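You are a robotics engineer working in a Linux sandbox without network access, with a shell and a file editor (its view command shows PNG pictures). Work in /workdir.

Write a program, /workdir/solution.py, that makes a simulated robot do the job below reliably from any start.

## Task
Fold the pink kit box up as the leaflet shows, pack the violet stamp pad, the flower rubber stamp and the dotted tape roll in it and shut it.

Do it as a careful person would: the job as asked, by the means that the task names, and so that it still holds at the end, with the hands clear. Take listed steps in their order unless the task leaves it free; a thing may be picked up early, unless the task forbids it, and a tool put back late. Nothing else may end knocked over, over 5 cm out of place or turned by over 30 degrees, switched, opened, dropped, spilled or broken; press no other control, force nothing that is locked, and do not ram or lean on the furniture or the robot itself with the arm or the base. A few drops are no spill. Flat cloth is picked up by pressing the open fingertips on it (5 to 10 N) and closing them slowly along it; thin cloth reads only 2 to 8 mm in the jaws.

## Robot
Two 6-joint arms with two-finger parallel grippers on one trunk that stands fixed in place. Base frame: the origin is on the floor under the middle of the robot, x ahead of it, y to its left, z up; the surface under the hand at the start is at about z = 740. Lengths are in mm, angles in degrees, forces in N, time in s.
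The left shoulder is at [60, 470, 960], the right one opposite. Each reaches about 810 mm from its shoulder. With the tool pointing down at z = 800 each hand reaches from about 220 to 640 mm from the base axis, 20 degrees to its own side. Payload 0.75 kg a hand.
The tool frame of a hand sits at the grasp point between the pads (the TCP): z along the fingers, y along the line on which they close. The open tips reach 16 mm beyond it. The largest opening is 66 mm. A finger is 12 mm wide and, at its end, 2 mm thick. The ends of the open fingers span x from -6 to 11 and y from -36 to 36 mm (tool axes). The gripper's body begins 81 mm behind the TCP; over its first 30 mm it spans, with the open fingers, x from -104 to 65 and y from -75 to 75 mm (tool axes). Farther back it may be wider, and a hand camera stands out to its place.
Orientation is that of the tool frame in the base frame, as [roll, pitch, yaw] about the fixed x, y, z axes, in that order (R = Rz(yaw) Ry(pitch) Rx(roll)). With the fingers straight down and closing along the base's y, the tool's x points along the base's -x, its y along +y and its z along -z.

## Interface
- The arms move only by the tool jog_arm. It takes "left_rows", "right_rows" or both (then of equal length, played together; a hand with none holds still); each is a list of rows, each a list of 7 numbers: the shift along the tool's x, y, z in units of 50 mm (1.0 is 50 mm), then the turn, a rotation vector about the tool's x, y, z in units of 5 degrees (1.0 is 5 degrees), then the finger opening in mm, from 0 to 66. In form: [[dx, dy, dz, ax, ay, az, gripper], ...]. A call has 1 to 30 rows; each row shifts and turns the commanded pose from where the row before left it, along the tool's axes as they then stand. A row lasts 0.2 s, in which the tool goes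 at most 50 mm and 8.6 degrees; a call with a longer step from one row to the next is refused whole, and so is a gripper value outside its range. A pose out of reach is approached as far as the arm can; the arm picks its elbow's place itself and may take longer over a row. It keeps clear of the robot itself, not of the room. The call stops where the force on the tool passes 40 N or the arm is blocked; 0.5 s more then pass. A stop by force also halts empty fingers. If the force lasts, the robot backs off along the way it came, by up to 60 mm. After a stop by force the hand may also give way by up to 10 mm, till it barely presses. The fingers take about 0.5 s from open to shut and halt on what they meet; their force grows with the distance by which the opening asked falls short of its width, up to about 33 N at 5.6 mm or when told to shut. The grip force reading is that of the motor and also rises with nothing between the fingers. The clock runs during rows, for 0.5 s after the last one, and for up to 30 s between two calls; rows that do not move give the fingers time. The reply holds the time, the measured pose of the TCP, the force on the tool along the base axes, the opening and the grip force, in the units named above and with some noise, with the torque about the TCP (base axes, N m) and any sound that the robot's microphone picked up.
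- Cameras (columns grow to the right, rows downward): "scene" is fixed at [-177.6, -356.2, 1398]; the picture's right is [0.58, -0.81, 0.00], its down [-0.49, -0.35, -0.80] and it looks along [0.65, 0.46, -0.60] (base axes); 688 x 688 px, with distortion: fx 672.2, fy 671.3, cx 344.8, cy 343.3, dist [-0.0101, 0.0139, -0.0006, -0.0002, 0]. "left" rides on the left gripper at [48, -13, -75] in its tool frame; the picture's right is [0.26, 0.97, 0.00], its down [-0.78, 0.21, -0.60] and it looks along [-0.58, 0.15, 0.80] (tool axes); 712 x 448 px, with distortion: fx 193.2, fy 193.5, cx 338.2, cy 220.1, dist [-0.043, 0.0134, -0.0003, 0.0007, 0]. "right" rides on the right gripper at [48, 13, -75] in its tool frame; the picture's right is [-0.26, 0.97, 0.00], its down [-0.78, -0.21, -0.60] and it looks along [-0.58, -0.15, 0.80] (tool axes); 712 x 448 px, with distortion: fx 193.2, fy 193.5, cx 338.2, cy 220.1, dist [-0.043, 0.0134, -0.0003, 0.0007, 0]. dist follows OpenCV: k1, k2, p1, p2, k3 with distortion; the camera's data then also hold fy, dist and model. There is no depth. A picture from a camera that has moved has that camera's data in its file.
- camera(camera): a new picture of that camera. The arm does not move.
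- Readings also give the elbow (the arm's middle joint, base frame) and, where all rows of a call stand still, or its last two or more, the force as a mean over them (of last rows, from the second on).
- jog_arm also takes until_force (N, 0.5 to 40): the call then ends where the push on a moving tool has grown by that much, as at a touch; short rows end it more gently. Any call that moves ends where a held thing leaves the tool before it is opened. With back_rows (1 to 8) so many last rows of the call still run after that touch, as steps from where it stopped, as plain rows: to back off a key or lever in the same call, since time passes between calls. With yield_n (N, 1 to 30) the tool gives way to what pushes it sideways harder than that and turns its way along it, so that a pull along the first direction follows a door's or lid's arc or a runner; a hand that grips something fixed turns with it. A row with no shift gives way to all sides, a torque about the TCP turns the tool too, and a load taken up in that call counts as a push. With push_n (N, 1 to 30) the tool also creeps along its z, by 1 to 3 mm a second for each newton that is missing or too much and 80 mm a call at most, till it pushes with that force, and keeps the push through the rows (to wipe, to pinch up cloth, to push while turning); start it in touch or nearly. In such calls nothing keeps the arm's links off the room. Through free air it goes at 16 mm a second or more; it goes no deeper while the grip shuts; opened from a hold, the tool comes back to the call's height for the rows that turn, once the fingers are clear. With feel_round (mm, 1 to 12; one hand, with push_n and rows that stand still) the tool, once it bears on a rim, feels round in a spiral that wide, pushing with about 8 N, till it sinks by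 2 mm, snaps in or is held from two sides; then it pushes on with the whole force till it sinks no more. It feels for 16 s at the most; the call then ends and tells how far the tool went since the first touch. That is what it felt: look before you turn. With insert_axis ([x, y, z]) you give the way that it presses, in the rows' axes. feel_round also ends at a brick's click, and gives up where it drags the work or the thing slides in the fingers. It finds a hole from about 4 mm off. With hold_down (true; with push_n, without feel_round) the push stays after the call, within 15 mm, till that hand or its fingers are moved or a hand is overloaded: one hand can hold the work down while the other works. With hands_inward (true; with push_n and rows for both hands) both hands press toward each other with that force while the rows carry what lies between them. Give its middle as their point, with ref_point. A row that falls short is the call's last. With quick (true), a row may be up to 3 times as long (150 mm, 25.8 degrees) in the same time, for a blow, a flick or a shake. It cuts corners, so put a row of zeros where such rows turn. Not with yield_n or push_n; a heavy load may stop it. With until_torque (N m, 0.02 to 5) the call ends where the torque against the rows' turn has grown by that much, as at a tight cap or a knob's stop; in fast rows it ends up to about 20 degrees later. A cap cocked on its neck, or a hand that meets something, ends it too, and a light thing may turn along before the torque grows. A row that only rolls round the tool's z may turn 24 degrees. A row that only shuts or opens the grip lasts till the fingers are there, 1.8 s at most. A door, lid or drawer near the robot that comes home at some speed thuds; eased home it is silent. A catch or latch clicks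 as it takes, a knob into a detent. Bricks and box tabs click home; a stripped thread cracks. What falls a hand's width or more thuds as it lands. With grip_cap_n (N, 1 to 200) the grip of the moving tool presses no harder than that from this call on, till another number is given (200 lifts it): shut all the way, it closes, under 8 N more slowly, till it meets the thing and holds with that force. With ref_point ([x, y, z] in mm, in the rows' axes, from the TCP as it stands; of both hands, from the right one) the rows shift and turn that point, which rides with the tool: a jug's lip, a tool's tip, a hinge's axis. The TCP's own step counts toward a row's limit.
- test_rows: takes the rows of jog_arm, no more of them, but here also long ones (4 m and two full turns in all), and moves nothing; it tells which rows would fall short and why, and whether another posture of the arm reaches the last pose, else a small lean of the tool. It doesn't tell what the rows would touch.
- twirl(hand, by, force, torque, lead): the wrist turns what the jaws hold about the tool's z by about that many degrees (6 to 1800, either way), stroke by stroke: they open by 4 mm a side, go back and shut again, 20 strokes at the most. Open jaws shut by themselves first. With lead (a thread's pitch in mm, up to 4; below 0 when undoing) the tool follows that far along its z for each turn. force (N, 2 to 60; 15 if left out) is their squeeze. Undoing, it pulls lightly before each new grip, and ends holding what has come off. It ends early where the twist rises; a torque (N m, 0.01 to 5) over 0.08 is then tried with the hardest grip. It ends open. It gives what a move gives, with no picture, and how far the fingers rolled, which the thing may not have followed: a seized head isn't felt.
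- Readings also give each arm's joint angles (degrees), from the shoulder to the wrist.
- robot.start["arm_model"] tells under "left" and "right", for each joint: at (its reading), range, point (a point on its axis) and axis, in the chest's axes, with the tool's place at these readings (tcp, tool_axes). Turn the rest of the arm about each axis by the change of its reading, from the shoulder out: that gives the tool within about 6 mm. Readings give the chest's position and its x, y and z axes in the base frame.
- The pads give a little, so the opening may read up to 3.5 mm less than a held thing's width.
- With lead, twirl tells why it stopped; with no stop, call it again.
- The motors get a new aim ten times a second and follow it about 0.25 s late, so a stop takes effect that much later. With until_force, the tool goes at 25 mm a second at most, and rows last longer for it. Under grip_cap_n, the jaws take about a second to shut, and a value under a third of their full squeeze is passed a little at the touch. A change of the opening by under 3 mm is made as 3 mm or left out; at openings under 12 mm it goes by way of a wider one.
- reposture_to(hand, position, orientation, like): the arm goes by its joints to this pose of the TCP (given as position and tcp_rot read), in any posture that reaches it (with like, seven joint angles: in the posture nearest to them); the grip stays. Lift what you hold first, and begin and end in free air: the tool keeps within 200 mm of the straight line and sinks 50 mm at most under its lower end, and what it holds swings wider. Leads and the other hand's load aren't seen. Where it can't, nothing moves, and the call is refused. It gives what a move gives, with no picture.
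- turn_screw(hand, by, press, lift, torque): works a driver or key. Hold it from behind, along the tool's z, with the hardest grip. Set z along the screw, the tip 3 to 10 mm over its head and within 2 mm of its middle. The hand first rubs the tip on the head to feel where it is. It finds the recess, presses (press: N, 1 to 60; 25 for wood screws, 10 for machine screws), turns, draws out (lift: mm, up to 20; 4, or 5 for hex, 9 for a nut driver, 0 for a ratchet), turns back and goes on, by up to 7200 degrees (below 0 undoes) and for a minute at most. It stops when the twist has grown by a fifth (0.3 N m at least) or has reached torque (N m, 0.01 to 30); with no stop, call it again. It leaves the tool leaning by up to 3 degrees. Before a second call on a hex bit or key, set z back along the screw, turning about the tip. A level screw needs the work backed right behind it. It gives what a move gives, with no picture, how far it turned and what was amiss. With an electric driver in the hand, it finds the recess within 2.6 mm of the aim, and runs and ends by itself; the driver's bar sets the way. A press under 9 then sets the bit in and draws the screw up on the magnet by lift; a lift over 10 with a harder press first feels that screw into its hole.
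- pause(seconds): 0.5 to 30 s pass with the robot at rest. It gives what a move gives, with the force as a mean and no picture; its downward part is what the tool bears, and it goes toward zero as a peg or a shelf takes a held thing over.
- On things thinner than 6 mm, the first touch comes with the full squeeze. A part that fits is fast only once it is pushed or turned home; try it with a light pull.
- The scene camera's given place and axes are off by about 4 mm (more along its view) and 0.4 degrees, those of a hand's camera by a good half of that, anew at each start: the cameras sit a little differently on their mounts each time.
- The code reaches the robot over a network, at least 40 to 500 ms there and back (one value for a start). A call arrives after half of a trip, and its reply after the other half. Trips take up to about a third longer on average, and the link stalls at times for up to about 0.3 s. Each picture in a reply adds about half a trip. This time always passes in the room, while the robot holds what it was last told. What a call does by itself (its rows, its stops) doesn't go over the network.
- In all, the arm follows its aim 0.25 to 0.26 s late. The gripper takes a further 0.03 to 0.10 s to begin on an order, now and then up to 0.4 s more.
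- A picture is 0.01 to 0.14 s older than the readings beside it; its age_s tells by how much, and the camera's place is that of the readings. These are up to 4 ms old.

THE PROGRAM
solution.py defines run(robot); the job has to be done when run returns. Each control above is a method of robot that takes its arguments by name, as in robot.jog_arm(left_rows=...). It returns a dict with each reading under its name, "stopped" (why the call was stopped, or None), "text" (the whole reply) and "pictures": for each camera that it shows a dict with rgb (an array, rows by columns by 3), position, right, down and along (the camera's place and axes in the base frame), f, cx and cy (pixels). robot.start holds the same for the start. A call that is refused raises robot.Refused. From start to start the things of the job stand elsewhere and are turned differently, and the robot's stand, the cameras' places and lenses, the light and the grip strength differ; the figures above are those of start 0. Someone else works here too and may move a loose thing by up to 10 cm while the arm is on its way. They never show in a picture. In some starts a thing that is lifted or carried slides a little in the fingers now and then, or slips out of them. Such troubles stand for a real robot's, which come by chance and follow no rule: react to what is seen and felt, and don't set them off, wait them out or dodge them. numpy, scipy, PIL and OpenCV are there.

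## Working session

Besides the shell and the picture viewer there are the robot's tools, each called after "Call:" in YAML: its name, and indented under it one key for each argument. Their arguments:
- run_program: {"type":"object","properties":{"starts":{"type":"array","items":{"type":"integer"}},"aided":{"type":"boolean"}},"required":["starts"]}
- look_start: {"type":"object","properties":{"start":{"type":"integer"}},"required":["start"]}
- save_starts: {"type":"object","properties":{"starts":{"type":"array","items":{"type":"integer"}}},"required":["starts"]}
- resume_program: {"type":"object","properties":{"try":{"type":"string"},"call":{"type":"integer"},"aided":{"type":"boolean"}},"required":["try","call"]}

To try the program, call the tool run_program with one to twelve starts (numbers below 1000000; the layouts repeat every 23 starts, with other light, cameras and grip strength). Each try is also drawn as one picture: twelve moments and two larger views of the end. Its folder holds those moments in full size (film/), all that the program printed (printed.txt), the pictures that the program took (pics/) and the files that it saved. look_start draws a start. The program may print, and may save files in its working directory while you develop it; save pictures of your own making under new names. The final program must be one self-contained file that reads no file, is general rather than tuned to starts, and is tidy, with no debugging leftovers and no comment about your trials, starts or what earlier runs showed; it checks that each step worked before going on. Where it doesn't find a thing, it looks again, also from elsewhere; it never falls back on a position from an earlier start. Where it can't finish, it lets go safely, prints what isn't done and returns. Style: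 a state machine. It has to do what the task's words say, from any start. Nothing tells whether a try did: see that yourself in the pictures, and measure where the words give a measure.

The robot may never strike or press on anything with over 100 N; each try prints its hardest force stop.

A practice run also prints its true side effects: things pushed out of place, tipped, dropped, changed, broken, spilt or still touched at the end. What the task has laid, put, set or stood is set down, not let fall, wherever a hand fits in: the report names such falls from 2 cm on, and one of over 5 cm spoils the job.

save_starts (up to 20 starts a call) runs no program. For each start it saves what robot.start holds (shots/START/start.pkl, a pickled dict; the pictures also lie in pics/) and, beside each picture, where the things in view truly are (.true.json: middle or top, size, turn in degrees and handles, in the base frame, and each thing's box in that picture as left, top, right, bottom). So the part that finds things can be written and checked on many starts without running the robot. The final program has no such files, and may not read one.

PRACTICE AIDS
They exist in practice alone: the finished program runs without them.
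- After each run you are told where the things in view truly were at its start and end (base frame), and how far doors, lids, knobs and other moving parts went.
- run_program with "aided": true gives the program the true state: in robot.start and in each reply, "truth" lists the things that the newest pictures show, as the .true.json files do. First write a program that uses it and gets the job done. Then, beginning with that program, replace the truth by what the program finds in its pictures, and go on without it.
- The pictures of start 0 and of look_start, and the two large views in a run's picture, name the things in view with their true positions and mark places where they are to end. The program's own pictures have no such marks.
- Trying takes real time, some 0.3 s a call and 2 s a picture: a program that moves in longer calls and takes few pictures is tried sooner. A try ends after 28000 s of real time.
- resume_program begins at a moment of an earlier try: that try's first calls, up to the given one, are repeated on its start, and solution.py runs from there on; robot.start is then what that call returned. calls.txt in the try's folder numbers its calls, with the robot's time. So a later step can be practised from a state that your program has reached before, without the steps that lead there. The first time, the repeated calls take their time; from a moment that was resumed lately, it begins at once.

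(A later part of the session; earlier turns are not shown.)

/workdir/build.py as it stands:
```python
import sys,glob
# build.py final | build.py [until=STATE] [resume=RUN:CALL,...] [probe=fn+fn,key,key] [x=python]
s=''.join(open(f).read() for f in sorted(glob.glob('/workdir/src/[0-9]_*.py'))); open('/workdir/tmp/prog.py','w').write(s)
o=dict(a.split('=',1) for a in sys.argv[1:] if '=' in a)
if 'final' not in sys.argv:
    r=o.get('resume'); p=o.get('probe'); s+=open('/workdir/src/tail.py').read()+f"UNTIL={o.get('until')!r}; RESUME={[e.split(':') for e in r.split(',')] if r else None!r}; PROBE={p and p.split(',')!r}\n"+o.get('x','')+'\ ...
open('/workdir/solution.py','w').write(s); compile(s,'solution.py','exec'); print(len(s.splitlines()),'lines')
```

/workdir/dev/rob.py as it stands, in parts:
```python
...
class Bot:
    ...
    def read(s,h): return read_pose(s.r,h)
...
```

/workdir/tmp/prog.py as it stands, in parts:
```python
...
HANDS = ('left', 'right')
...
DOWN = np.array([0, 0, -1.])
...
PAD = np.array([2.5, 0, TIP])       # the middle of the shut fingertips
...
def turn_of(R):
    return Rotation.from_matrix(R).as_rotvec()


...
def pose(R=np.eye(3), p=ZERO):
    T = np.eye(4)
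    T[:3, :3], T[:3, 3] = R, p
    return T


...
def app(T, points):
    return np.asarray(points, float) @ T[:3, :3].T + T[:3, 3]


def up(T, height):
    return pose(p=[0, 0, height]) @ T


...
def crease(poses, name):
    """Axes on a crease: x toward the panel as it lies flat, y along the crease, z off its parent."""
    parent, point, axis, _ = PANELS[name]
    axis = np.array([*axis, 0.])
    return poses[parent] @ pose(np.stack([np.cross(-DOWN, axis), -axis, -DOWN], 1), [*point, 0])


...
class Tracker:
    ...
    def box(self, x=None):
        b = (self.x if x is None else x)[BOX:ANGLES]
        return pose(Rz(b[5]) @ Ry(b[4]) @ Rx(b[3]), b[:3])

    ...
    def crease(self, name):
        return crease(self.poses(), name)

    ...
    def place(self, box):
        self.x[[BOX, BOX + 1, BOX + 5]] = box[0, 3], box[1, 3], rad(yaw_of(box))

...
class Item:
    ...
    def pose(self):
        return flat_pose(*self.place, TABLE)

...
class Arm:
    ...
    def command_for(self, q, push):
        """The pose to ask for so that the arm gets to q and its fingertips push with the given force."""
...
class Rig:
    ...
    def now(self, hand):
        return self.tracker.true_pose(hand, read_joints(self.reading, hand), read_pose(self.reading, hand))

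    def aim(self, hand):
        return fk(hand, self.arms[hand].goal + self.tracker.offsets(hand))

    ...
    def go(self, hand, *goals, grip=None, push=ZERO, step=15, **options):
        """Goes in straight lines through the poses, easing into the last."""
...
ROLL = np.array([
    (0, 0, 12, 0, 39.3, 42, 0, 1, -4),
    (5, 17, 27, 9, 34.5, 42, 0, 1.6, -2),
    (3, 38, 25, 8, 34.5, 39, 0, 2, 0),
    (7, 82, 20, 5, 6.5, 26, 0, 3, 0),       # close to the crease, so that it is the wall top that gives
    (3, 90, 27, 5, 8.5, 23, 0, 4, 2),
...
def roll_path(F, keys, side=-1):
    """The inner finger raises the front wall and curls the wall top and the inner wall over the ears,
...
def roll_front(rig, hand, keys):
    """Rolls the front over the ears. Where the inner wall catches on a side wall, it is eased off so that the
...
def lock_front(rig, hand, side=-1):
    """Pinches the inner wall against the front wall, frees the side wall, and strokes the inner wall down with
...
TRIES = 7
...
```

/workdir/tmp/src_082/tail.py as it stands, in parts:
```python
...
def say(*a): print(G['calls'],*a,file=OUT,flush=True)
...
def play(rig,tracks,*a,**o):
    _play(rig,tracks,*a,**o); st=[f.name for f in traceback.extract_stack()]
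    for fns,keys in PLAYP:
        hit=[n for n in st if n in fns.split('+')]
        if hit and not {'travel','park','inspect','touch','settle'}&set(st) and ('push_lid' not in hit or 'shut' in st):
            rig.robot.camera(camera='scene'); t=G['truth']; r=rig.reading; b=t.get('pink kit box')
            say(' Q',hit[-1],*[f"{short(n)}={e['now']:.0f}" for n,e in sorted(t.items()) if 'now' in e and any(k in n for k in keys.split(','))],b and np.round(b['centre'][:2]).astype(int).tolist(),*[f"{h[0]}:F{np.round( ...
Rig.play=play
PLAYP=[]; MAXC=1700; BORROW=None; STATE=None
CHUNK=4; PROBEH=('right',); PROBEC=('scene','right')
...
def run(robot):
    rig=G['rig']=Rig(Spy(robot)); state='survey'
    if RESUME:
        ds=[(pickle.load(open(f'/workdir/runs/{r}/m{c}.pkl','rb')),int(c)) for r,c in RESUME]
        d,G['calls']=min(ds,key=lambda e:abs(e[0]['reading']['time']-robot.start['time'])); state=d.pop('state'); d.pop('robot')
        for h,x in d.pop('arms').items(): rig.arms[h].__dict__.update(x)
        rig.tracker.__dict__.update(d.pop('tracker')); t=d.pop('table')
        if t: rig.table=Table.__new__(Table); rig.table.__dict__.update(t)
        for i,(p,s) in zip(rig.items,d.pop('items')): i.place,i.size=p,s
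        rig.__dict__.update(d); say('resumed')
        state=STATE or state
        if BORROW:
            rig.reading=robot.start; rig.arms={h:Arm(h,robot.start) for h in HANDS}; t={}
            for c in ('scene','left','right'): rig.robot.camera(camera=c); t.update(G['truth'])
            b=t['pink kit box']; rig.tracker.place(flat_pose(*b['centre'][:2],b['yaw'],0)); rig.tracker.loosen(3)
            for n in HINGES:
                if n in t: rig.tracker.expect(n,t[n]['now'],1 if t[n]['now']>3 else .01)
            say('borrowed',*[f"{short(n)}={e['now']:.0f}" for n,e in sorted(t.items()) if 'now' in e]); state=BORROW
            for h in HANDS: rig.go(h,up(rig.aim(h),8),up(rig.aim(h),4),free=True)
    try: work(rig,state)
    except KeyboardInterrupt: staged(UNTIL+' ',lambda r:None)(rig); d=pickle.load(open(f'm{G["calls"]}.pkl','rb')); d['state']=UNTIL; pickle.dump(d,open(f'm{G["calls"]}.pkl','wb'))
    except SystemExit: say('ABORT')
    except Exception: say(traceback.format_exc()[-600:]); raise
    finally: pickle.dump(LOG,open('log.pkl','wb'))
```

```bash
cd /workdir && sed -i "s/h in tracks\]); break/h in tracks],'g%.1f'%rig.opening('right')); break/" src/tail.py && python3 build.py "until=raise the back wall" "x=PLAYP=[('roll_front+lock_front','front,wall top,inner,side')]; MAXC=610"
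```

```text
2224 lines
```

Call:
run_program:
  starts: [127,130]
  aided: true

```text
start 127: the program ran to its end; ended at 1190 s after 483 calls; force stops 0; side effects: none; picture: runs/083_start127/film.png
truly, at the start (base frame, mm): pink kit box middle [485.0, 144.0, 741.0], turned 18.0 degrees; violet stamp pad middle [501.0, -151.0, 748.0], turned 145.0 degrees; pink kit box inside top [484.0, 146.0, 743.0], turned 18.0 degrees; flower rubber stamp middle [326.0, -60.0, 749.0], turned -150.0 degrees; dotted tape roll middle [603.0, -151.0, 749.0], turned 173.0 degrees; pink kit box left side middle [374.0, 108.0, 741.0], turned to 0.0 degrees (shut 90.0, open 0.0); pink kit box left back ear middle [345.0, 199.0, 741.0], turned to 0.0 degrees (shut 90.0, open 0.0); pink kit box left front ear middle [404.0, 16.0, 741.0], turned to -0.0 degrees (shut 90.0, open 0.0); pink kit box left lid wing middle [326.0, 293.0, 741.0], turned to 0.0 degrees (shut 90.0, open 0.0); pink kit box back wall middle [455.0, 236.0, 741.0], turned to -0.0 degrees (shut 90.0, open 0.0); pink kit box inner wall middle [531.0, 0.0, 741.0], turned to -0.0 degrees (shut 90.0, open 0.0); pink kit box wall top middle [523.0, 26.0, 741.0], turned to -0.0 degrees (shut 90.0, open 0.0); pink kit box front wall middle [514.0, 52.0, 741.0], turned to -0.0 degrees (shut 90.0, open 0.0); pink kit box lid middle [427.0, 322.0, 741.0], turned to -0.0 degrees (shut 90.0, open 0.0); pink kit box right side middle [595.0, 180.0, 741.0], turned to 0.0 degrees (shut 90.0, open 0.0); pink kit box right back ear middle [565.0, 271.0, 741.0], turned to 0.0 degrees (shut 90.0, open 0.0)
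truly, at the end (base frame, mm): pink kit box middle [403.0, -51.0, 742.0], turned -1.0 degrees; violet stamp pad middle [551.0, -281.0, 748.0], turned 46.0 degrees; pink kit box inside top [403.0, -49.0, 743.0], turned -1.0 degrees; flower rubber stamp middle [653.0, -290.0, 749.0], turned 91.0 degrees; dotted tape roll middle [603.0, -151.0, 749.0], turned 173.0 degrees; spacing quad middle [293.0, -579.0, 749.0], turned -90.0 degrees; poster letter h middle [215.0, -579.0, 752.0], turned -90.0 degrees; pink kit box lid flap middle [405.0, 223.0, 742.0], turned to 0.0 degrees (shut 90.0, open 0.0); poster letter n middle [371.0, -645.0, 752.0], turned -90.0 degrees; pink kit box left lid wing middle [299.0, 140.0, 742.0], turned to 0.1 degrees (shut 90.0, open 0.0); pink kit box wall top middle [402.0, -120.0, 791.0], turned to 79.4 degrees (shut 90.0, open 0.0); pink kit box left front ear middle [340.0, -119.0, 766.0], turned to 89.6 degrees (shut 90.0, open 0.0); red swatch pad middle [345.0, 680.0, 752.0], turned -90.0 degrees; pink kit box front wall middle [402.0, -123.0, 766.0], turned to 89.5 degrees (shut 90.0, open 0.0); pink kit box inner wall middle [402.0, -116.0, 768.0], turned to 99.6 degrees (shut 90.0, open 0.0); pink kit box lid middle [404.0, 136.0, 742.0], turned to 0.0 degrees (shut 90.0, open 0.0)
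truly, parts that move: pink kit box left side turns from 90 (shut) to 0 (open) degrees: 0 at the start, 0 to 135.6 on the way, 89.9 at the end; pink kit box left back ear turns from 90 (shut) to 0 (open) degrees: 0 at the start, -2.4 to 147.2 on the way, 87.7 at the end; pink kit box left front ear turns from 90 (shut) to 0 (open) degrees: -0 at the start, -2.4 to 146.6 on the way, 89.6 at the end; pink kit box left lid wing turns from 90 (shut) to 0 (open) degrees: 0 at the start, 0 to 0.1 on the way, 0.1 at the end; pink kit box back wall turns from 90 (shut) to 0 (open) degrees: -0 at the start, -0.7 to 1.1 on the way, -0 at the end; pink kit box inner wall turns from 90 (shut) to 0 (open) degrees: -0 at the start, -0 to 108.8 on the way, 99.6 at the end; pink kit box wall top turns from 90 (shut) to 0 (open) degrees: -0 at the start, -0.1 to 96.6 on the way, 79.4 at the end; pink kit box front wall turns from 90 (shut) to 0 (open) degrees: -0 at the start, -0.1 to 90.7 on the way, 89.5 at the end

start 130: the program ran to its end; ended at 1216 s after 557 calls; force stops 0; side effects: none; picture: runs/083_start130/film.png
truly, at the start (base frame, mm): pink kit box middle [465.0, 154.0, 741.0], turned 1.0 degrees; violet stamp pad middle [375.0, -139.0, 748.0], turned -142.0 degrees; pink kit box inside top [465.0, 155.0, 743.0], turned 1.0 degrees; flower rubber stamp middle [532.0, -223.0, 749.0], turned -42.0 degrees; dotted tape roll middle [605.0, -101.0, 749.0], turned -45.0 degrees; pink kit box left side middle [349.0, 152.0, 741.0], turned to 0.0 degrees (shut 90.0, open 0.0); pink kit box left front ear middle [350.0, 54.0, 741.0], turned to -0.0 degrees (shut 90.0, open 0.0); pink kit box left back ear middle [347.0, 247.0, 741.0],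 turned to 0.0 degrees (shut 90.0, open 0.0); pink kit box front wall middle [466.0, 58.0, 741.0], turned to -0.0 degrees (shut 90.0, open 0.0); pink kit box wall top middle [467.0, 30.0, 741.0], turned to -0.0 degrees (shut 90.0, open 0.0); pink kit box inner wall middle [467.0, 2.0, 741.0], turned to -0.0 degrees (shut 90.0, open 0.0); pink kit box back wall middle [463.0, 250.0, 741.0], turned to -0.0 degrees (shut 90.0, open 0.0); pink kit box left lid wing middle [356.0, 342.0, 741.0], turned to 0.0 degrees (shut 90.0, open 0.0); pink kit box right side middle [581.0, 156.0, 741.0], turned to 0.0 degrees (shut 90.0, open 0.0); pink kit box right front ear middle [582.0, 58.0, 741.0], turned to -0.0 degrees (shut 90.0, open 0.0); pink kit box lid middle [461.0, 341.0, 741.0], turned to -0.0 degrees (shut 90.0, open 0.0)
truly, at the end (base frame, mm): pink kit box middle [441.0, -43.0, 742.0], turned -1.0 degrees; violet stamp pad middle [565.0, -325.0, 748.0], turned 180.0 degrees; pink kit box inside top [441.0, -41.0, 743.0], turned -1.0 degrees; flower rubber stamp middle [577.0, -237.0, 749.0], turned -90.0 degrees; dotted tape roll middle [605.0, -101.0, 749.0], turned -45.0 degrees; poster letter h middle [265.0, -629.0, 752.0], turned -90.0 degrees; spacing quad middle [343.0, -629.0, 749.0], turned -90.0 degrees; pink kit box lid flap middle [447.0, 231.0, 742.0], turned to 0.0 degrees (shut 90.0, open 0.0); red swatch pad middle [395.0, 630.0, 752.0], turned -90.0 degrees; pink kit box left lid wing middle [340.0, 150.0, 742.0], turned to 0.1 degrees (shut 90.0, open 0.0); spine bar middle [451.0, 630.0, 751.0], turned -90.0 degrees; pink kit box left front ear middle [376.0, -110.0, 767.0], turned to 89.6 degrees (shut 90.0, open 0.0); pink kit box wall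 top middle [439.0, -112.0, 791.0], turned to 80.5 degrees (shut 90.0, open 0.0); pink kit box lid middle [445.0, 144.0, 741.0], turned to 0.1 degrees (shut 90.0, open 0.0); pink kit box front wall middle [439.0, -115.0, 766.0], turned to 89.5 degrees (shut 90.0, open 0.0); pink kit box inner wall middle [439.0, -108.0, 768.0], turned to 98.5 degrees (shut 90.0, open 0.0)
truly, parts that move: pink kit box left side turns from 90 (shut) to 0 (open) degrees: 0 at the start, 0 to 136 on the way, 88.7 at the end; pink kit box left front ear turns from 90 (shut) to 0 (open) degrees: -0 at the start, -3.1 to 146.2 on the way, 89.6 at the end; pink kit box left back ear turns from 90 (shut) to 0 (open) degrees: 0 at the start, -3 to 145.8 on the way, 86.6 at the end; pink kit box front wall turns from 90 (shut) to 0 (open) degrees: -0 at the start, -0.1 to 90.7 on the way, 89.5 at the end; pink kit box wall top turns from 90 (shut) to 0 (open) degrees: -0 at the start, -0.1 to 94.7 on the way, 80.5 at the end; pink kit box inner wall turns from 90 (shut) to 0 (open) degrees: -0 at the start, -0 to 109.4 on the way, 98.5 at the end; pink kit box back wall turns from 90 (shut) to 0 (open) degrees: -0 at the start, -0.7 to 0.5 on the way, -0.1 at the end; pink kit box left lid wing turns from 90 (shut) to 0 (open) degrees: 0 at the start, 0 to 0.1 on the way, 0.1 at the end
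```

```bash
cd /workdir && python3 build.py final; for s in 127 130; do echo == $s; awk '/== fold the right front/{f=1} f' runs/083_start$s/dev.txt | cut -c1-170 | head -48; done
```

```text
2104 lines
== 127
323 == fold the right front ear 803
326  insp [406, 105, 1]  rfe -0/-0.6 rs 86/84.3
352  insp [399, -57, -2] (402.0, -62.0, -2.0)
378  insp [393, -57, -1]  rfe 74/76.5 rs 87/84.6
378 == fold the left front ear 952
380  insp [394, -57, -1]  lfe -2/-1.2 ls 83/80.6
406  insp [394, -57, -1]  lfe 86/87.7 ls 84/81.1
406 == fold the front 1048
410  insp [396, -57, -2]  wt -0/-0.0
427  pry
432  insp [399, -50, -1]  wt 13/7.5
437  Q roll_front fw=-0 iw=10 lfe=88 ls=81 rfe=76 wt=8 [401, -52] l:F[1, 1, 3]m[1, 2, -1] g65.4
439  Q roll_front fw=-0 iw=10 lfe=88 ls=90 rfe=76 wt=8 [399, -57] l:F[-7, 9, 3]m[-1, -2, 0] g65.4
441  Q roll_front fw=-0 iw=10 lfe=88 ls=90 rfe=76 wt=8 [399, -56] l:F[1, -3, 18]m[-2, -2, -1] g65.4
446  Q roll_front fw=-0 iw=10 lfe=88 ls=90 rfe=76 wt=8 [399, -56] r:F[-5, -3, 6]m[1, 1, 0] g0.0
449  Q roll_front fw=91 iw=51 lfe=93 ls=90 rfe=94 rs=86 wt=65 [402, -49] r:F[-3, -4, 6]m[4, -3, -1] g45.2
451  Q roll_front fw=87 iw=53 lfe=90 ls=90 rfe=89 rs=88 wt=84 [402, -49] r:F[-3, -2, 5]m[1, 1, 1] g35.0
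453  Q lock_front fw=89 iw=63 lfe=90 ls=90 rfe=90 rs=90 wt=96 [402, -50] r:F[6, 8, -1]m[0, 3, 4] g24.4
455  Q lock_front fw=90 iw=109 lfe=90 ls=90 rfe=90 rs=88 wt=71 [401, -51] r:F[4, 9, -6]m[-1, 2, -2] g8.4
457  Q lock_front fw=90 iw=108 lfe=90 ls=90 rfe=90 rs=88 wt=72 [401, -51] r:F[-4, -2, 15]m[-1, 2, 2] g8.4
459  Q lock_front fw=90 iw=107 lfe=90 ls=90 rfe=90 rs=88 wt=73 [401, -51] l:F[-3, 5, -4]m[1, 1, -1] g8.4
461  Q lock_front fw=90 iw=107 lfe=90 ls=90 rfe=90 rs=88 wt=73 [402, -51] l:F[1, -2, -4]m[2, -2, 2] g8.4
463  Q lock_front fw=90 iw=106 lfe=90 ls=90 rfe=90 rs=88 wt=74 [402, -51] l:F[-1, 0, -5]m[2, -1, 0] g8.4
465  Q lock_front fw=90 iw=101 lfe=90 ls=90 rfe=90 rs=89 wt=79 [402, -51] r:F[-4, -2, 29]m[-1, 2, 1] g8.4
466 heard: click, click
467  Q lock_front fw=90 iw=100 lfe=90 ls=90 rfe=90 rs=89 wt=80 [402, -51] r:F[2, 1, -4]m[1, 0, 0] g8.4
469  Q lock_front fw=90 iw=100 lfe=90 ls=90 rfe=90 rs=89 wt=79 [403, -51] r:F[2, 4, -4]m[2, 1, 1] g65.6
471  Q lock_front fw=90 iw=100 lfe=90 ls=90 rfe=90 rs=89 wt=79 [403, -51] r:F[0, 0, -5]m[0, -1, -2] g65.6
478  insp [398, -49, 0]  fw 88/89.5 iw 97/99.6
482  insp [397, -50, 0] (403.0, -51.0, -1.0)
483 == raise the back wall  1190
== 130
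358 == fold the right front ear 802
361  insp [392, 108, 0]  rfe -0/-0.4 rs 82/83.7
389  insp [428, -55, -5] (429.0, -58.0, -6.0)
415  insp [432, -68, -1] (432.0, -72.0, -2.0)
441  insp [433, -63, 0]  rfe 74/76.6 rs 86/84.0
441 == fold the left front ear 983
443  insp [433, -63, 0]  lfe -2/-1.1 ls 83/80.9
468  insp [432, -63, 0]  lfe 87/87.4 ls 84/81.4
468 == fold the front 1073
472  insp [433, -65, 0]  wt -2/-0.1
491  pry
496  insp [434, -61, 0]  wt 13/8.8
499 fit left 0.59
501  Q roll_front fw=-0 iw=8 lfe=87 ls=81 rfe=76 rs=84 wt=9 [433, -65] l:F[-7, 9, 3]m[1, -3, 1] g65.4
503  Q roll_front fw=-0 iw=8 lfe=87 ls=89 rfe=76 rs=84 wt=9 [434, -66] l:F[-7, 8, 3]m[0, -3, 3] g65.4
505  Q roll_front fw=0 iw=8 lfe=87 ls=89 rfe=76 rs=84 wt=9 [433, -65] l:F[0, -4, 19]m[0, -2, 1] g65.4
510  Q roll_front fw=0 iw=8 lfe=87 ls=89 rfe=76 rs=84 wt=9 [433, -65] r:F[-5, -2, 4]m[1, 0, 1] g0.0
513  Q roll_front fw=91 iw=58 lfe=95 ls=90 rfe=94 rs=86 wt=61 [437, -58] r:F[-6, -5, 8]m[6, -7, 0] g44.3
515  Q roll_front fw=88 iw=58 lfe=90 ls=90 rfe=89 rs=88 wt=82 [437, -58] r:F[-8, -5, 5]m[-1, 1, -3] g35.0
517  Q lock_front fw=89 iw=65 lfe=90 ls=90 rfe=90 rs=90 wt=95 [437, -59] r:F[9, 10, -1]m[-1, 3, 3] g24.3
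519  Q lock_front fw=90 iw=109 lfe=90 ls=90 rfe=90 rs=88 wt=71 [437, -60] r:F[10, 11, -7]m[-3, 2, -3] g8.2
521  Q lock_front fw=90 iw=109 lfe=90 ls=90 rfe=90 rs=88 wt=71 [437, -60] r:F[-3, -1, 16]m[-3, 2, 1] g8.2
523  Q lock_front fw=90 iw=109 lfe=90 ls=90 rfe=90 rs=88 wt=71 [437, -60] l:F[1, -1, -6]m[3, 1, 1] g8.2
525  Q lock_front fw=90 iw=109 lfe=90 ls=90 rfe=90 rs=88 wt=71 [437, -60] l:F[0, 0, -5]m[6, -3, 7] g8.2
527  Q lock_front fw=90 iw=109 lfe=90 ls=90 rfe=90 rs=88 wt=71 [437, -60] l:F[1, -1, -5]m[4, 1, 2] g8.2
529  Q lock_front fw=90 iw=104 lfe=90 ls=89 rfe=90 rs=89 wt=76 [436, -62] r:F[-3, 0, 20]m[-4, 0, -7] g9.1
531  Q lock_front fw=90 iw=104 lfe=90 ls=89 rfe=90 rs=89 wt=76 [437, -63] r:F[-4, -4, 9]m[0, -1, 0] g8.9
533  Q lock_front fw=90 iw=103 lfe=90 ls=89 rfe=90 rs=89 wt=76 [441, -44] r:F[-2, -5, 12]m[4, -6, 1] g65.2
535  Q lock_front fw=90 iw=103 lfe=90 ls=89 rfe=90 rs=89 wt=76 [441, -43] r:F[0, 1, -5]m[-2, -3, -4] g65.9
542 fit right 0.65
542  insp [444, -41, 0]  fw 87/89.6 iw 49/103.1
546  insp [443, -43, 0] (441.0, -43.0, -1.0)
553 heard: click, click
557 == raise the back wall  1216
```

```bash
cd /workdir && python3 - <<'E'
p='/workdir/src/tail.py'; s=open(p).read()
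if 'HELD' not in s:
    s=s.replace("for h in HANDS: rig.go(h,up(rig.aim(h),8),up(rig.aim(h),4),free=True)","for h in HANDS[HELD:]: rig.go(h,up(rig.aim(h),8),up(rig.aim(h),4*(not HELD)),free=True)").replace("PLAYP=[];","HELD=0; PLAYP=[];")
    open(p,'w').write(s)
E
cat > tmp/x2.py <<'E'
def trial(rig):
    global clasp, travel
    arm=rig.arms['left']; arm.grip=0; arm.push=DOWN*18; arm.command=arm.command_for(arm.goal,arm.push); rig.holder='left'; rig.arms['right'].grip=0
    F=rig.tracker.crease('front wall'); want=pose(p=F[:3,0]*12)@roll_path(F,ROLL)[0][0]; now=rig.now('right')
    say('OFF',np.round(F[:3,:3].T@(app(now,PAD)-app(want,PAD)),1),np.round(deg(turn_of(now[:3,:3]@want[:3,:3].T)),1),np.round(F[:3,:3],1).tolist())
    d=app(now,PAD)-app(want,PAD); rig.tracker.place(pose(p=d*[1,1,0])@rig.tracker.box())
    keep=clasp,travel; clasp=travel=lambda *a:None; rig.see=lambda *a:None
    try: roll_front(rig,'right',ROLL)
    finally: clasp,travel=keep; del rig.see
    lock_front(rig,'right')
STATES={'trial':(trial,)}; TRIES=1; BORROW='trial'; HELD=1; CHUNK=4; PROBEC=('scene',)
E
python3 build.py resume=083_start127:406 "probe=roll_front+lock_front,front,wall top,inner,side" "x=$(cat tmp/x2.py)"
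```

```text
2234 lines
```

Call:
resume_program:
  try: "082_start127"
  call: 423
  aided: true

```text
start 127: the program ran to its end; ended at 1188 s after 81 calls; force stops 0; side effects: none; picture: runs/084_start127/film.png
truly, at the start (base frame, mm): pink kit box middle [485.0, 144.0, 741.0], turned 18.0 degrees; violet stamp pad middle [501.0, -151.0, 748.0], turned 145.0 degrees; pink kit box inside top [484.0, 146.0, 743.0], turned 18.0 degrees; flower rubber stamp middle [326.0, -60.0, 749.0], turned -150.0 degrees; dotted tape roll middle [603.0, -151.0, 749.0], turned 173.0 degrees; pink kit box left side middle [374.0, 108.0, 741.0], turned to 0.0 degrees (shut 90.0, open 0.0); pink kit box left back ear middle [345.0, 199.0, 741.0], turned to 0.0 degrees (shut 90.0, open 0.0); pink kit box left front ear middle [404.0, 16.0, 741.0], turned to -0.0 degrees (shut 90.0, open 0.0); pink kit box left lid wing middle [326.0, 293.0, 741.0], turned to 0.0 degrees (shut 90.0, open 0.0); pink kit box back wall middle [455.0, 236.0, 741.0], turned to -0.0 degrees (shut 90.0, open 0.0); pink kit box inner wall middle [531.0, 0.0, 741.0], turned to -0.0 degrees (shut 90.0, open 0.0); pink kit box wall top middle [523.0, 26.0, 741.0], turned to -0.0 degrees (shut 90.0, open 0.0); pink kit box front wall middle [514.0, 52.0, 741.0], turned to -0.0 degrees (shut 90.0, open 0.0); pink kit box lid middle [427.0, 322.0, 741.0], turned to -0.0 degrees (shut 90.0, open 0.0); pink kit box right side middle [595.0, 180.0, 741.0], turned to 0.0 degrees (shut 90.0, open 0.0); pink kit box right back ear middle [565.0, 271.0, 741.0], turned to 0.0 degrees (shut 90.0, open 0.0)
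truly, at the end (base frame, mm): pink kit box middle [406.0, -42.0, 742.0], turned -3.0 degrees; violet stamp pad middle [552.0, -281.0, 748.0], turned 45.0 degrees; pink kit box inside top [407.0, -40.0, 743.0], turned -3.0 degrees; flower rubber stamp middle [536.0, -189.0, 749.0], turned 90.0 degrees; dotted tape roll middle [603.0, -151.0, 749.0], turned 173.0 degrees; spacing quad middle [293.0, -579.0, 749.0], turned -90.0 degrees; poster letter h middle [215.0, -579.0, 752.0], turned -90.0 degrees; pink kit box lid flap middle [422.0, 232.0, 742.0], turned to 0.0 degrees (shut 90.0, open 0.0); pink kit box left lid wing middle [312.0, 154.0, 742.0], turned to 0.1 degrees (shut 90.0, open 0.0); poster letter n middle [371.0, -645.0, 752.0], turned -90.0 degrees; red swatch pad middle [345.0, 680.0, 752.0], turned -90.0 degrees; pink kit box wall top middle [403.0, -110.0, 791.0], turned to 80.0 degrees (shut 90.0, open 0.0); pink kit box left front ear middle [340.0, -106.0, 766.0], turned to 89.6 degrees (shut 90.0, open 0.0); pink kit box lid middle [417.0, 145.0, 742.0], turned to -0.0 degrees (shut 90.0, open 0.0); pink kit box front wall middle [402.0, -113.0, 766.0], turned to 89.5 degrees (shut 90.0, open 0.0); spine bar middle [401.0, 680.0, 751.0], turned -90.0 degrees
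truly, parts that move: pink kit box left side turns from 90 (shut) to 0 (open) degrees: 0 at the start, 0 to 136.1 on the way, 89.6 at the end; pink kit box left back ear turns from 90 (shut) to 0 (open) degrees: 0 at the start, -3.4 to 147.2 on the way, 87.5 at the end; pink kit box left front ear turns from 90 (shut) to 0 (open) degrees: -0 at the start, -3.4 to 146.6 on the way, 89.6 at the end; pink kit box left lid wing turns from 90 (shut) to 0 (open) degrees: 0 at the start, 0 to 0.1 on the way, 0.1 at the end; pink kit box back wall turns from 90 (shut) to 0 (open) degrees: -0 at the start, -0.7 to 1.1 on the way, 0 at the end; pink kit box inner wall turns from 90 (shut) to 0 (open) degrees: -0 at the start, -0 to 109.1 on the way, 99 at the end; pink kit box wall top turns from 90 (shut) to 0 (open) degrees: -0 at the start, -0 to 97.3 on the way, 80 at the end; pink kit box front wall turns from 90 (shut) to 0 (open) degrees: -0 at the start, -0.1 to 91.9 on the way, 89.5 at the end
The box is folded, packed and shut.
```

```bash
cd /workdir && python3 build.py final; cut -c1-170 runs/$(ls runs | tail -1)/dev.txt
```

```text
2104 lines
406 resumed
409 borrowed bw=0 fw=0 iw=13 lbe=88 lfe=88 ls=89 lw=0 l=-0 rbe=88 rfe=76 wt=6
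410 OFF [-6.4 -3.6 -1.6] [-0.3  0.4 -0.5] [[-0.1, 1.0, 0.0], [-1.0, -0.1, -0.0], [-0.0, -0.0, 1.0]]
413  P 4 fw=6 iw=23 lfe=88 ls=89 rfe=76 wt=14 r:F[-2, -5, -5]m[0, -2, -2]g0
415  P 8 fw=27 iw=27 lfe=88 ls=89 rfe=76 rs=84 wt=17 r:F[0, -3, -6]m[0, -3, -1]g0
417  P 12 fw=58 iw=22 lfe=88 ls=89 rfe=81 rs=79 wt=14 r:F[-6, -7, 4]m[0, -2, -2]g0
419  P 16 fw=88 iw=15 lfe=90 ls=89 rfe=89 rs=78 wt=9 r:F[-6, -8, 4]m[-1, -1, -3]g0
421  P 20 fw=91 iw=15 lfe=103 ls=89 rfe=93 rs=78 wt=12 r:F[-7, -13, 3]m[1, -7, -5]g0
423  P 24 fw=92 iw=16 lfe=115 ls=89 rfe=96 rs=78 wt=17 r:F[-7, -19, 7]m[5, -11, -4]g0
425  P 28 fw=92 iw=18 lfe=128 ls=89 rfe=98 rs=79 wt=39 r:F[-10, -20, 17]m[6, -14, -2]g0
427  P 32 fw=76 iw=15 lfe=89 ls=90 rfe=86 rs=79 wt=20 r:F[7, 4, -4]m[-4, -2, -6]g0
429  P 36 fw=83 iw=15 lfe=89 ls=90 rfe=88 rs=79 wt=19 r:F[6, 6, -2]m[-3, 0, -3]g36
431  P 40 fw=91 iw=26 lfe=107 ls=90 rfe=97 rs=80 wt=41 r:F[-8, -10, 8]m[-4, -2, -3]g35
433  P 44 fw=91 iw=32 lfe=108 ls=90 rfe=98 rs=83 wt=56 r:F[-9, -12, 14]m[-4, -3, -2]g35
435  P 48 fw=91 iw=34 lfe=108 ls=90 rfe=98 rs=84 wt=60 r:F[-12, -14, 19]m[-3, -4, 0]g35
437  P 52 fw=91 iw=41 lfe=101 ls=90 rfe=98 rs=86 wt=62 r:F[-8, -8, 17]m[-1, -2, 1]g36
439  P 56 fw=87 iw=36 lfe=89 ls=90 rfe=89 rs=89 wt=90 r:F[-5, -4, 6]m[-2, -6, -8]g39
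441  P 60 fw=87 iw=33 lfe=89 ls=90 rfe=89 rs=89 wt=90 r:F[-4, -4, 6]m[-1, -7, -7]g42
443  P 4 fw=88 iw=35 lfe=90 ls=90 rfe=90 rs=90 wt=96 r:F[-5, -5, 6]m[-2, -2, -5]g39
445  P 8 fw=88 iw=39 lfe=90 ls=90 rfe=90 rs=90 wt=97 r:F[-5, -5, 5]m[-2, 0, -4]g37
447  P 4 fw=89 iw=61 lfe=90 ls=90 rfe=90 rs=90 wt=97 r:F[-1, 2, 5]m[-2, 0, -3]g27
449  P 8 fw=89 iw=62 lfe=90 ls=90 rfe=90 rs=90 wt=97 r:F[8, 10, -4]m[-3, 1, -2]g26
451  P 4 fw=90 iw=109 lfe=90 ls=90 rfe=90 rs=88 wt=71 r:F[4, 5, -2]m[-2, -6, -3]g8
453  P 8 fw=90 iw=109 lfe=90 ls=90 rfe=90 rs=88 wt=71 r:F[6, 7, -7]m[-2, -3, -5]g8
455  P 12 fw=90 iw=109 lfe=90 ls=90 rfe=90 rs=88 wt=72 r:F[7, 10, -7]m[-4, -1, -7]g8
457  P 16 fw=90 iw=108 lfe=90 ls=90 rfe=90 rs=88 wt=72 r:F[7, 11, -8]m[-5, -1, -8]g8
459  P 4 fw=90 iw=108 lfe=90 ls=90 rfe=90 rs=88 wt=72 r:F[-2, 1, 10]m[-4, -1, -4]g8
461  P 8 fw=90 iw=108 lfe=90 ls=90 rfe=90 rs=88 wt=72 r:F[-2, 0, 14]m[-5, -1, -4]g8
465  P 4 fw=90 iw=108 lfe=90 ls=90 rfe=90 rs=88 wt=72 r:F[-2, 1, 14]m[-4, -1, -4]g8
467  P 8 fw=90 iw=108 lfe=90 ls=90 rfe=90 rs=88 wt=72 r:F[-1, 1, 14]m[-4, -1, -4]g8
468 heard: click, click
469  P 4 fw=90 iw=100 lfe=90 ls=90 rfe=90 rs=89 wt=80 r:F[0, 3, 13]m[-5, -2, -8]g9
471  P 8 fw=90 iw=100 lfe=90 ls=90 rfe=90 rs=89 wt=80 r:F[2, 4, 21]m[-5, -2, -8]g9
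473  P 12 fw=90 iw=100 lfe=90 ls=90 rfe=90 rs=89 wt=80 r:F[3, 5, 21]m[-5, -1, -8]g9
476  P 4 fw=90 iw=99 lfe=90 ls=90 rfe=90 rs=89 wt=80 r:F[-2, -5, 13]m[3, -4, 1]g65
478  P 8 fw=90 iw=99 lfe=90 ls=90 rfe=90 rs=89 wt=80 r:F[-2, -4, 12]m[3, -4, 1]g65
480  P 4 fw=90 iw=99 lfe=90 ls=90 rfe=90 rs=89 wt=80 r:F[-1, 1, -5]m[0, -2, -5]g66
482  P 8 fw=90 iw=99 lfe=90 ls=90 rfe=90 rs=89 wt=80 r:F[0, 0, -5]m[0, -4, -5]g66
```

```bash
cd /workdir; sed -n '/^class Tracker/,/^class Table/p' src/2_vision.py | sed -n '1,140p'; sed -n '/^class View/,/def paint/p' src/2_vision.py
```

```text
class Tracker:
    """A Kalman filter that fits the card's and the fingers' outlines to the pictures."""

    def __init__(self):
        self.x, self.postures = np.zeros(SIZE), {}
        self.x[BOX:BOX + 3] = 400, 100, TABLE + HALF
        arm = [*rad([1.5, 1.5, 1.5, 3, 3, 3]), 2.5, 2.5, 3, *rad([.2] * 3)]
        self.P = np.diag(np.array(arm * 2 + [30, 30, .3, 1e-4, 1e-4, rad(6)] + [1e-4] * 20) ** 2)

    def box(self, x=None):
        b = (self.x if x is None else x)[BOX:ANGLES]
        return pose(Rz(b[5]) @ Ry(b[4]) @ Rx(b[3]), b[:3])

    def angles(self, x=None):
        return dict(zip(HINGES, deg((self.x if x is None else x)[ANGLES:SHAKE])))

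    def poses(self, x=None):
        return panel_poses(self.box(x), self.angles(x))

    def crease(self, name):
        return crease(self.poses(), name)

    def offsets(self, hand):
        return self.x[ARM[hand]:ARM[hand] + 6]

    def reset(self, i, value, sigma):
        self.x[i] = value
        self.P[i, :] = self.P[:, i] = 0
        self.P[i, i] = sigma ** 2

    def expect(self, name, angle, sigma):
        self.reset(ANGLES + HINGES.index(name), rad(angle), rad(sigma))

    def expect_all(self, angles, sigma):
        for name, angle in angles.items():
            self.expect(name, angle, sigma)

    def place(self, box):
        self.x[[BOX, BOX + 1, BOX + 5]] = box[0, 3], box[1, 3], rad(yaw_of(box))

    def loosen(self, shift):
        """Allows for the box having slid by about so much."""
        free = [BOX, BOX + 1, BOX + 5]
        self.P[free, free] += np.array([shift, shift, rad(shift / 3)]) ** 2

    def restore_arms(self, x, P):
        """Goes back to an earlier estimate of the arms' errors."""
        self.x[:BOX] = x[:BOX]
        self.P[:BOX] = self.P[:, :BOX] = 0
        self.P[:BOX, :BOX] = P[:BOX, :BOX]
        self.loosen(5)

    def true_pose(self, hand, q, tool, x=None):
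        errors = (self.x if x is None else x)[ARM[hand]:ARM[hand] + 6]
        return fk(hand, q + errors) @ inv(fk(hand, q)) @ tool

    def mount(self, view, x):
        errors = x[ARM[view.hand] + 6:ARM[view.hand] + 12]
        return pose(p=errors[:3]) @ view.mount @ pose(turn(errors[3:]))

    def camera(self, view, x=None):
        x = self.x if x is None else x
        shake = pose(turn(x[SHAKE + 3:]), x[SHAKE:SHAKE + 3])
        return self.true_pose(view.hand, view.q, view.tool, x) @ self.mount(view, x) @ shake

    def finger_edges(self, view, x, reach):
        """Measures the fingers' edges: sensitivities, pixel errors and weights."""
        rows = []
        for side, (a, b, count) in product((-1, 1), FINGER_EDGES):
            a, b, core = [np.array([p[0], side * (p[1] + view.opening / 2), p[2]]) for p in (a, b, (3, 1, 0))]
            rows += [(a + t * (b - a), unit(b - a), core) for t in np.linspace(.07, .97, count)]
        points, tangents, cores = [np.array(column) for column in zip(*rows)]
        camera, first = self.mount(view, x), ARM[view.hand] + 6
        pixels, normals, slopes = edge_pixels(view, camera, points, tangents)
        sign = np.sign((normals * (pixels - project(view.lens, camera, cores))).sum(1))[:, None]
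        places = np.arange(-reach - 1.5, reach + 1.6, .5)
        light = sample(view.light, pixels[:, None] + (normals * sign)[:, None] * places[:, None])
        errors, strength = peaks((light[:, 4:] - light[:, :-4]) / (light[:, :-4] + 30), places[2:-2])
        J = -edge_rows(camera, points, slopes * sign, twists(lambda y: self.mount(view, y), x, range(first, first + 6)))
        ok = strength > .35
        return J[ok], errors[ok], np.full(ok.sum(), 3.)

    def skyline(self, view, x):
        """The card's edge points that should be seen against something else."""
        camera, poses = self.camera(view, x), self.poses(x)
        T = np.array([poses[name] for name in NAMES])[EDGE_PANEL]
        middle = np.einsum('nij,nj->ni', T[:, :3, :3], EDGE_POINT) + T[:, :3, 3]
        outward, face = np.einsum('nij,nj->ni', T[:, :3, :3], EDGE_NORMAL), T[:, :3, 2]
        sight, tangents = camera[:3, 3] - middle, np.cross(face, outward)
        lift = face * (HALF * np.sign((sight * face).sum(1)) * ((sight * outward).sum(1) <= 0))[:, None]
        points, beyond = middle + lift, np.cross(tangents, sight)
        beyond *= (np.sign((beyond * (outward + lift)).sum(1)) / (norm(beyond, axis=1) + 1e-9))[:, None]
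        pixels, normals, slopes = edge_pixels(view, camera, points, tangents)
        sign = np.where((slopes * beyond).sum(1) < 0, -1, 1)[:, None]
        ok = ((pixels > 4) & (pixels < np.array(view.light.shape[::-1]) - 5)).all(1)
        ok &= sight @ camera[:3, 2] < -.35 * norm(sight, axis=1)
        for gap in (np.full(len(ok), 2.), np.maximum(4 / (norm(slopes, axis=1) + 1e-9), 4)):
            ok[ok] = ~hidden(poses, camera[:3, 3], points[ok] + beyond[ok] * gap[ok, None])
        return [a[ok] for a in (points, pixels, normals * sign, slopes * sign, EDGE_PANEL, EDGE_NUMBER)]

    def card_edges(self, view, x, sigmas):
        """Measures the card's edges: sensitivities, pixel errors, weights, tolerances; and how many are due."""
        points, pixels, normals, slopes, panel, number = self.skyline(view, x)
        if len(points) < 10:
            return np.zeros((0, SIZE)), ZERO[:0], ZERO[:0], ZERO[:0], 0
        own, poses = [*range(ARM[view.hand], ARM[view.hand] + 12), *range(SHAKE, SIZE)], self.poses(x)
        J = edge_rows(self.box(x), points, slopes, twists(self.box, x, range(BOX, ANGLES)))
        J -= edge_rows(self.camera(view, x), points, slopes, twists(lambda y: self.camera(view, y), x, own))
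        for j, name in enumerate(HINGES):
            F = crease(poses, name)
            J[:, ANGLES + j] = CARRIES[panel, j] * (np.cross(points - F[:3, 3], F[:3, 1]) * slopes).sum(1)
        reach = np.clip(sigmas * np.sqrt(((J @ self.P) * J).sum(1)), 2.5, 40)[:, None]
        places = np.arange(-np.ceil(reach.max()) - 2, np.ceil(reach.max()) + 2.1, .5)
        line = pixels[:, None] + normals[:, None] * places[:, None]
        pink, dark, places = sample(view.pink, line), sample(view.dark, line, 0), places[2:-2]
        inner, outer = pink[:, :-4], pink[:, 4:]
        void = (dark[:, :-4] + dark[:, 4:] > 0) | (inner < .01) | (outer > .03) | (np.abs(places) > reach + 1)
        errors, strength = peaks(np.where(void, 0, inner - outer) * (1 - .3 * np.abs(places) / (reach + 1)), places)
        ok = strength > .03
        weights = 4 / (1 + np.bincount(number[ok], minlength=number.max() + 1)[number] / 4)
        due = (~dark[:, 2:-2][:, np.abs(places) < 2.6].any(1)).sum()
        return J[ok], errors[ok], weights[ok], np.maximum(reach[ok, 0] / 5, .5), due

    def update(self, view, fingers=False):
        """Takes a picture in if the model can be fitted to it, and tells whether it could."""
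        joints = np.arange(6) + ARM[view.hand]
        moved = np.abs(view.q - self.postures.get(view.hand, view.q + 1)).max()
        self.P[joints, joints] += rad(.25) ** 2 * min(moved / .5, 1)
        self.postures[view.hand] = view.q
        for i, sigma in enumerate([.3] * 3 + [rad(.08)] * 3):
            self.reset(SHAKE + i, 0, sigma)
        x = self.x
        for _ in range(3):
            x, information, view.fit = self.fit(view, x, fingers)
            if view.fit > .85:
                break
        if view.fit < .5:
            return False
        P = np.linalg.inv(information)
        self.x, self.P = x, (P + P.T) / 2
class View:
    """A hand camera's picture with the arm's readings, and the hues that tell things apart. What is dark may be
    a hand in front of the card, unless it lies above the fingers and the other hand is away."""

    def __init__(self, hand, picture, reading, gains, alone=False):
        self.hand, self.lens = hand, picture
        U, _, V = np.linalg.svd(np.stack([picture['right'], picture['down'], picture['along']], 1))
        self.q, self.tool = read_joints(reading, hand), read_pose(reading, hand)
        self.mount = inv(self.tool) @ pose(U @ V, picture['position'])
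        self.opening = reading[hand + '_gripper_width']
        self.rgb = unclipped(cv2.GaussianBlur(picture['rgb'].astype(np.float32), (0, 0), .6)) * np.float32(gains)
        total = self.rgb.sum(-1)
        self.light = total / 3
        self.red = (self.rgb[..., 0] - self.rgb[..., 1]) / (total + 20)
        self.warm = (self.rgb[..., 1] - self.rgb[..., 2]) / (total + 20)
        lit = self.light[np.abs(self.red) > .04]
        self.level = np.percentile(lit, 70) if len(lit) > 50 else 120
        dark = (self.light < .5 * self.level) & (np.abs(self.red - .005) < .045) | (self.light < .25 * self.level)
        self.dark = cv2.dilate(cv2.morphologyEx(np.uint8(dark), cv2.MORPH_OPEN, np.ones((3, 3))), np.ones((3, 3)))
        self.pink = self.red - np.maximum(self.warm - .06, 0)
        pink = self.red - np.maximum(self.warm - .045, 0) - np.maximum(-self.warm - .04, 0)
        unknown = self.dark > 0
        unknown[:int(picture['cy'] - .5 * picture['f']) * alone] = False
        self.card = np.clip((pink - .035) / .04, -1, 1) * ~unknown      # 1 card, -1 not, 0 unknown

    def paint(self, camera, shapes):
```

```bash
cd /workdir && ls runs | tail -15 && wc -l src/*.py && grep -n "^def \|^class \|^[A-Z_]* = " src/4_fold.py
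```

```text
082_start124
082_start125
082_start126
082_start127
082_start128
082_start129
082_start130
082_start131
082_start132
082_start133
082_start134
082_start135
083_start127
083_start130
084_start127
   261 src/1_geometry.py
   481 src/2_vision.py
   396 src/3_rig.py
   385 src/4_fold.py
   322 src/5_move.py
   259 src/6_job.py
   118 src/tail.py
  2222 total
3:def across(F, lean, tilt, side):
8:def has_card(rig, hand):
13:PRY_WAYS = (0, 0, 9), (0, 6, 9), (3, -6, 10), (0, 0, 10), (3, 6, 11), (5, -6, 9)
16:def pry(rig, hand, attempt, name, inset, along, side, top=24):
55:FLOOR_SPOTS = [('base', x, y) for y in (0, -20) for x in (0, 30, -30)]      # where the finished tray is held
58:def withdraw(rig, hand):
65:def far_edge(rig, name):
72:def sweep(rig, hand, name, along, lean, tilt, side, top, spots):
116:def twist_ear(rig, hand, name, side, top, spots):
144:def twist_lid_part(rig, hand, name, grips, top):
175:def clasp(rig, hand, path):
197:ROLL = np.array([
212:LOCKED = {'front wall': 89.5, 'wall top': 82, 'inner wall': 97, 'left side': 89, 'right side': 89,
214:SHUT = {'back wall': 87.5, 'lid': 95, 'flap': 85}
217:def roll_path(F, keys, side=-1):
233:def reroll(front, top, inner):
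243:def roll_front(rig, hand, keys):
269:def lock_front(rig, hand, side=-1):
297:def click_tabs(rig, hand):
308:def on_lid(F, back, lid):
319:def get_behind_lid(rig, hand):
328:def push_lid(rig, hand, *stops):
340:def steady(rig, hand):
355:def tuck(rig, hand):
376:def press_lid(rig, hand):
```

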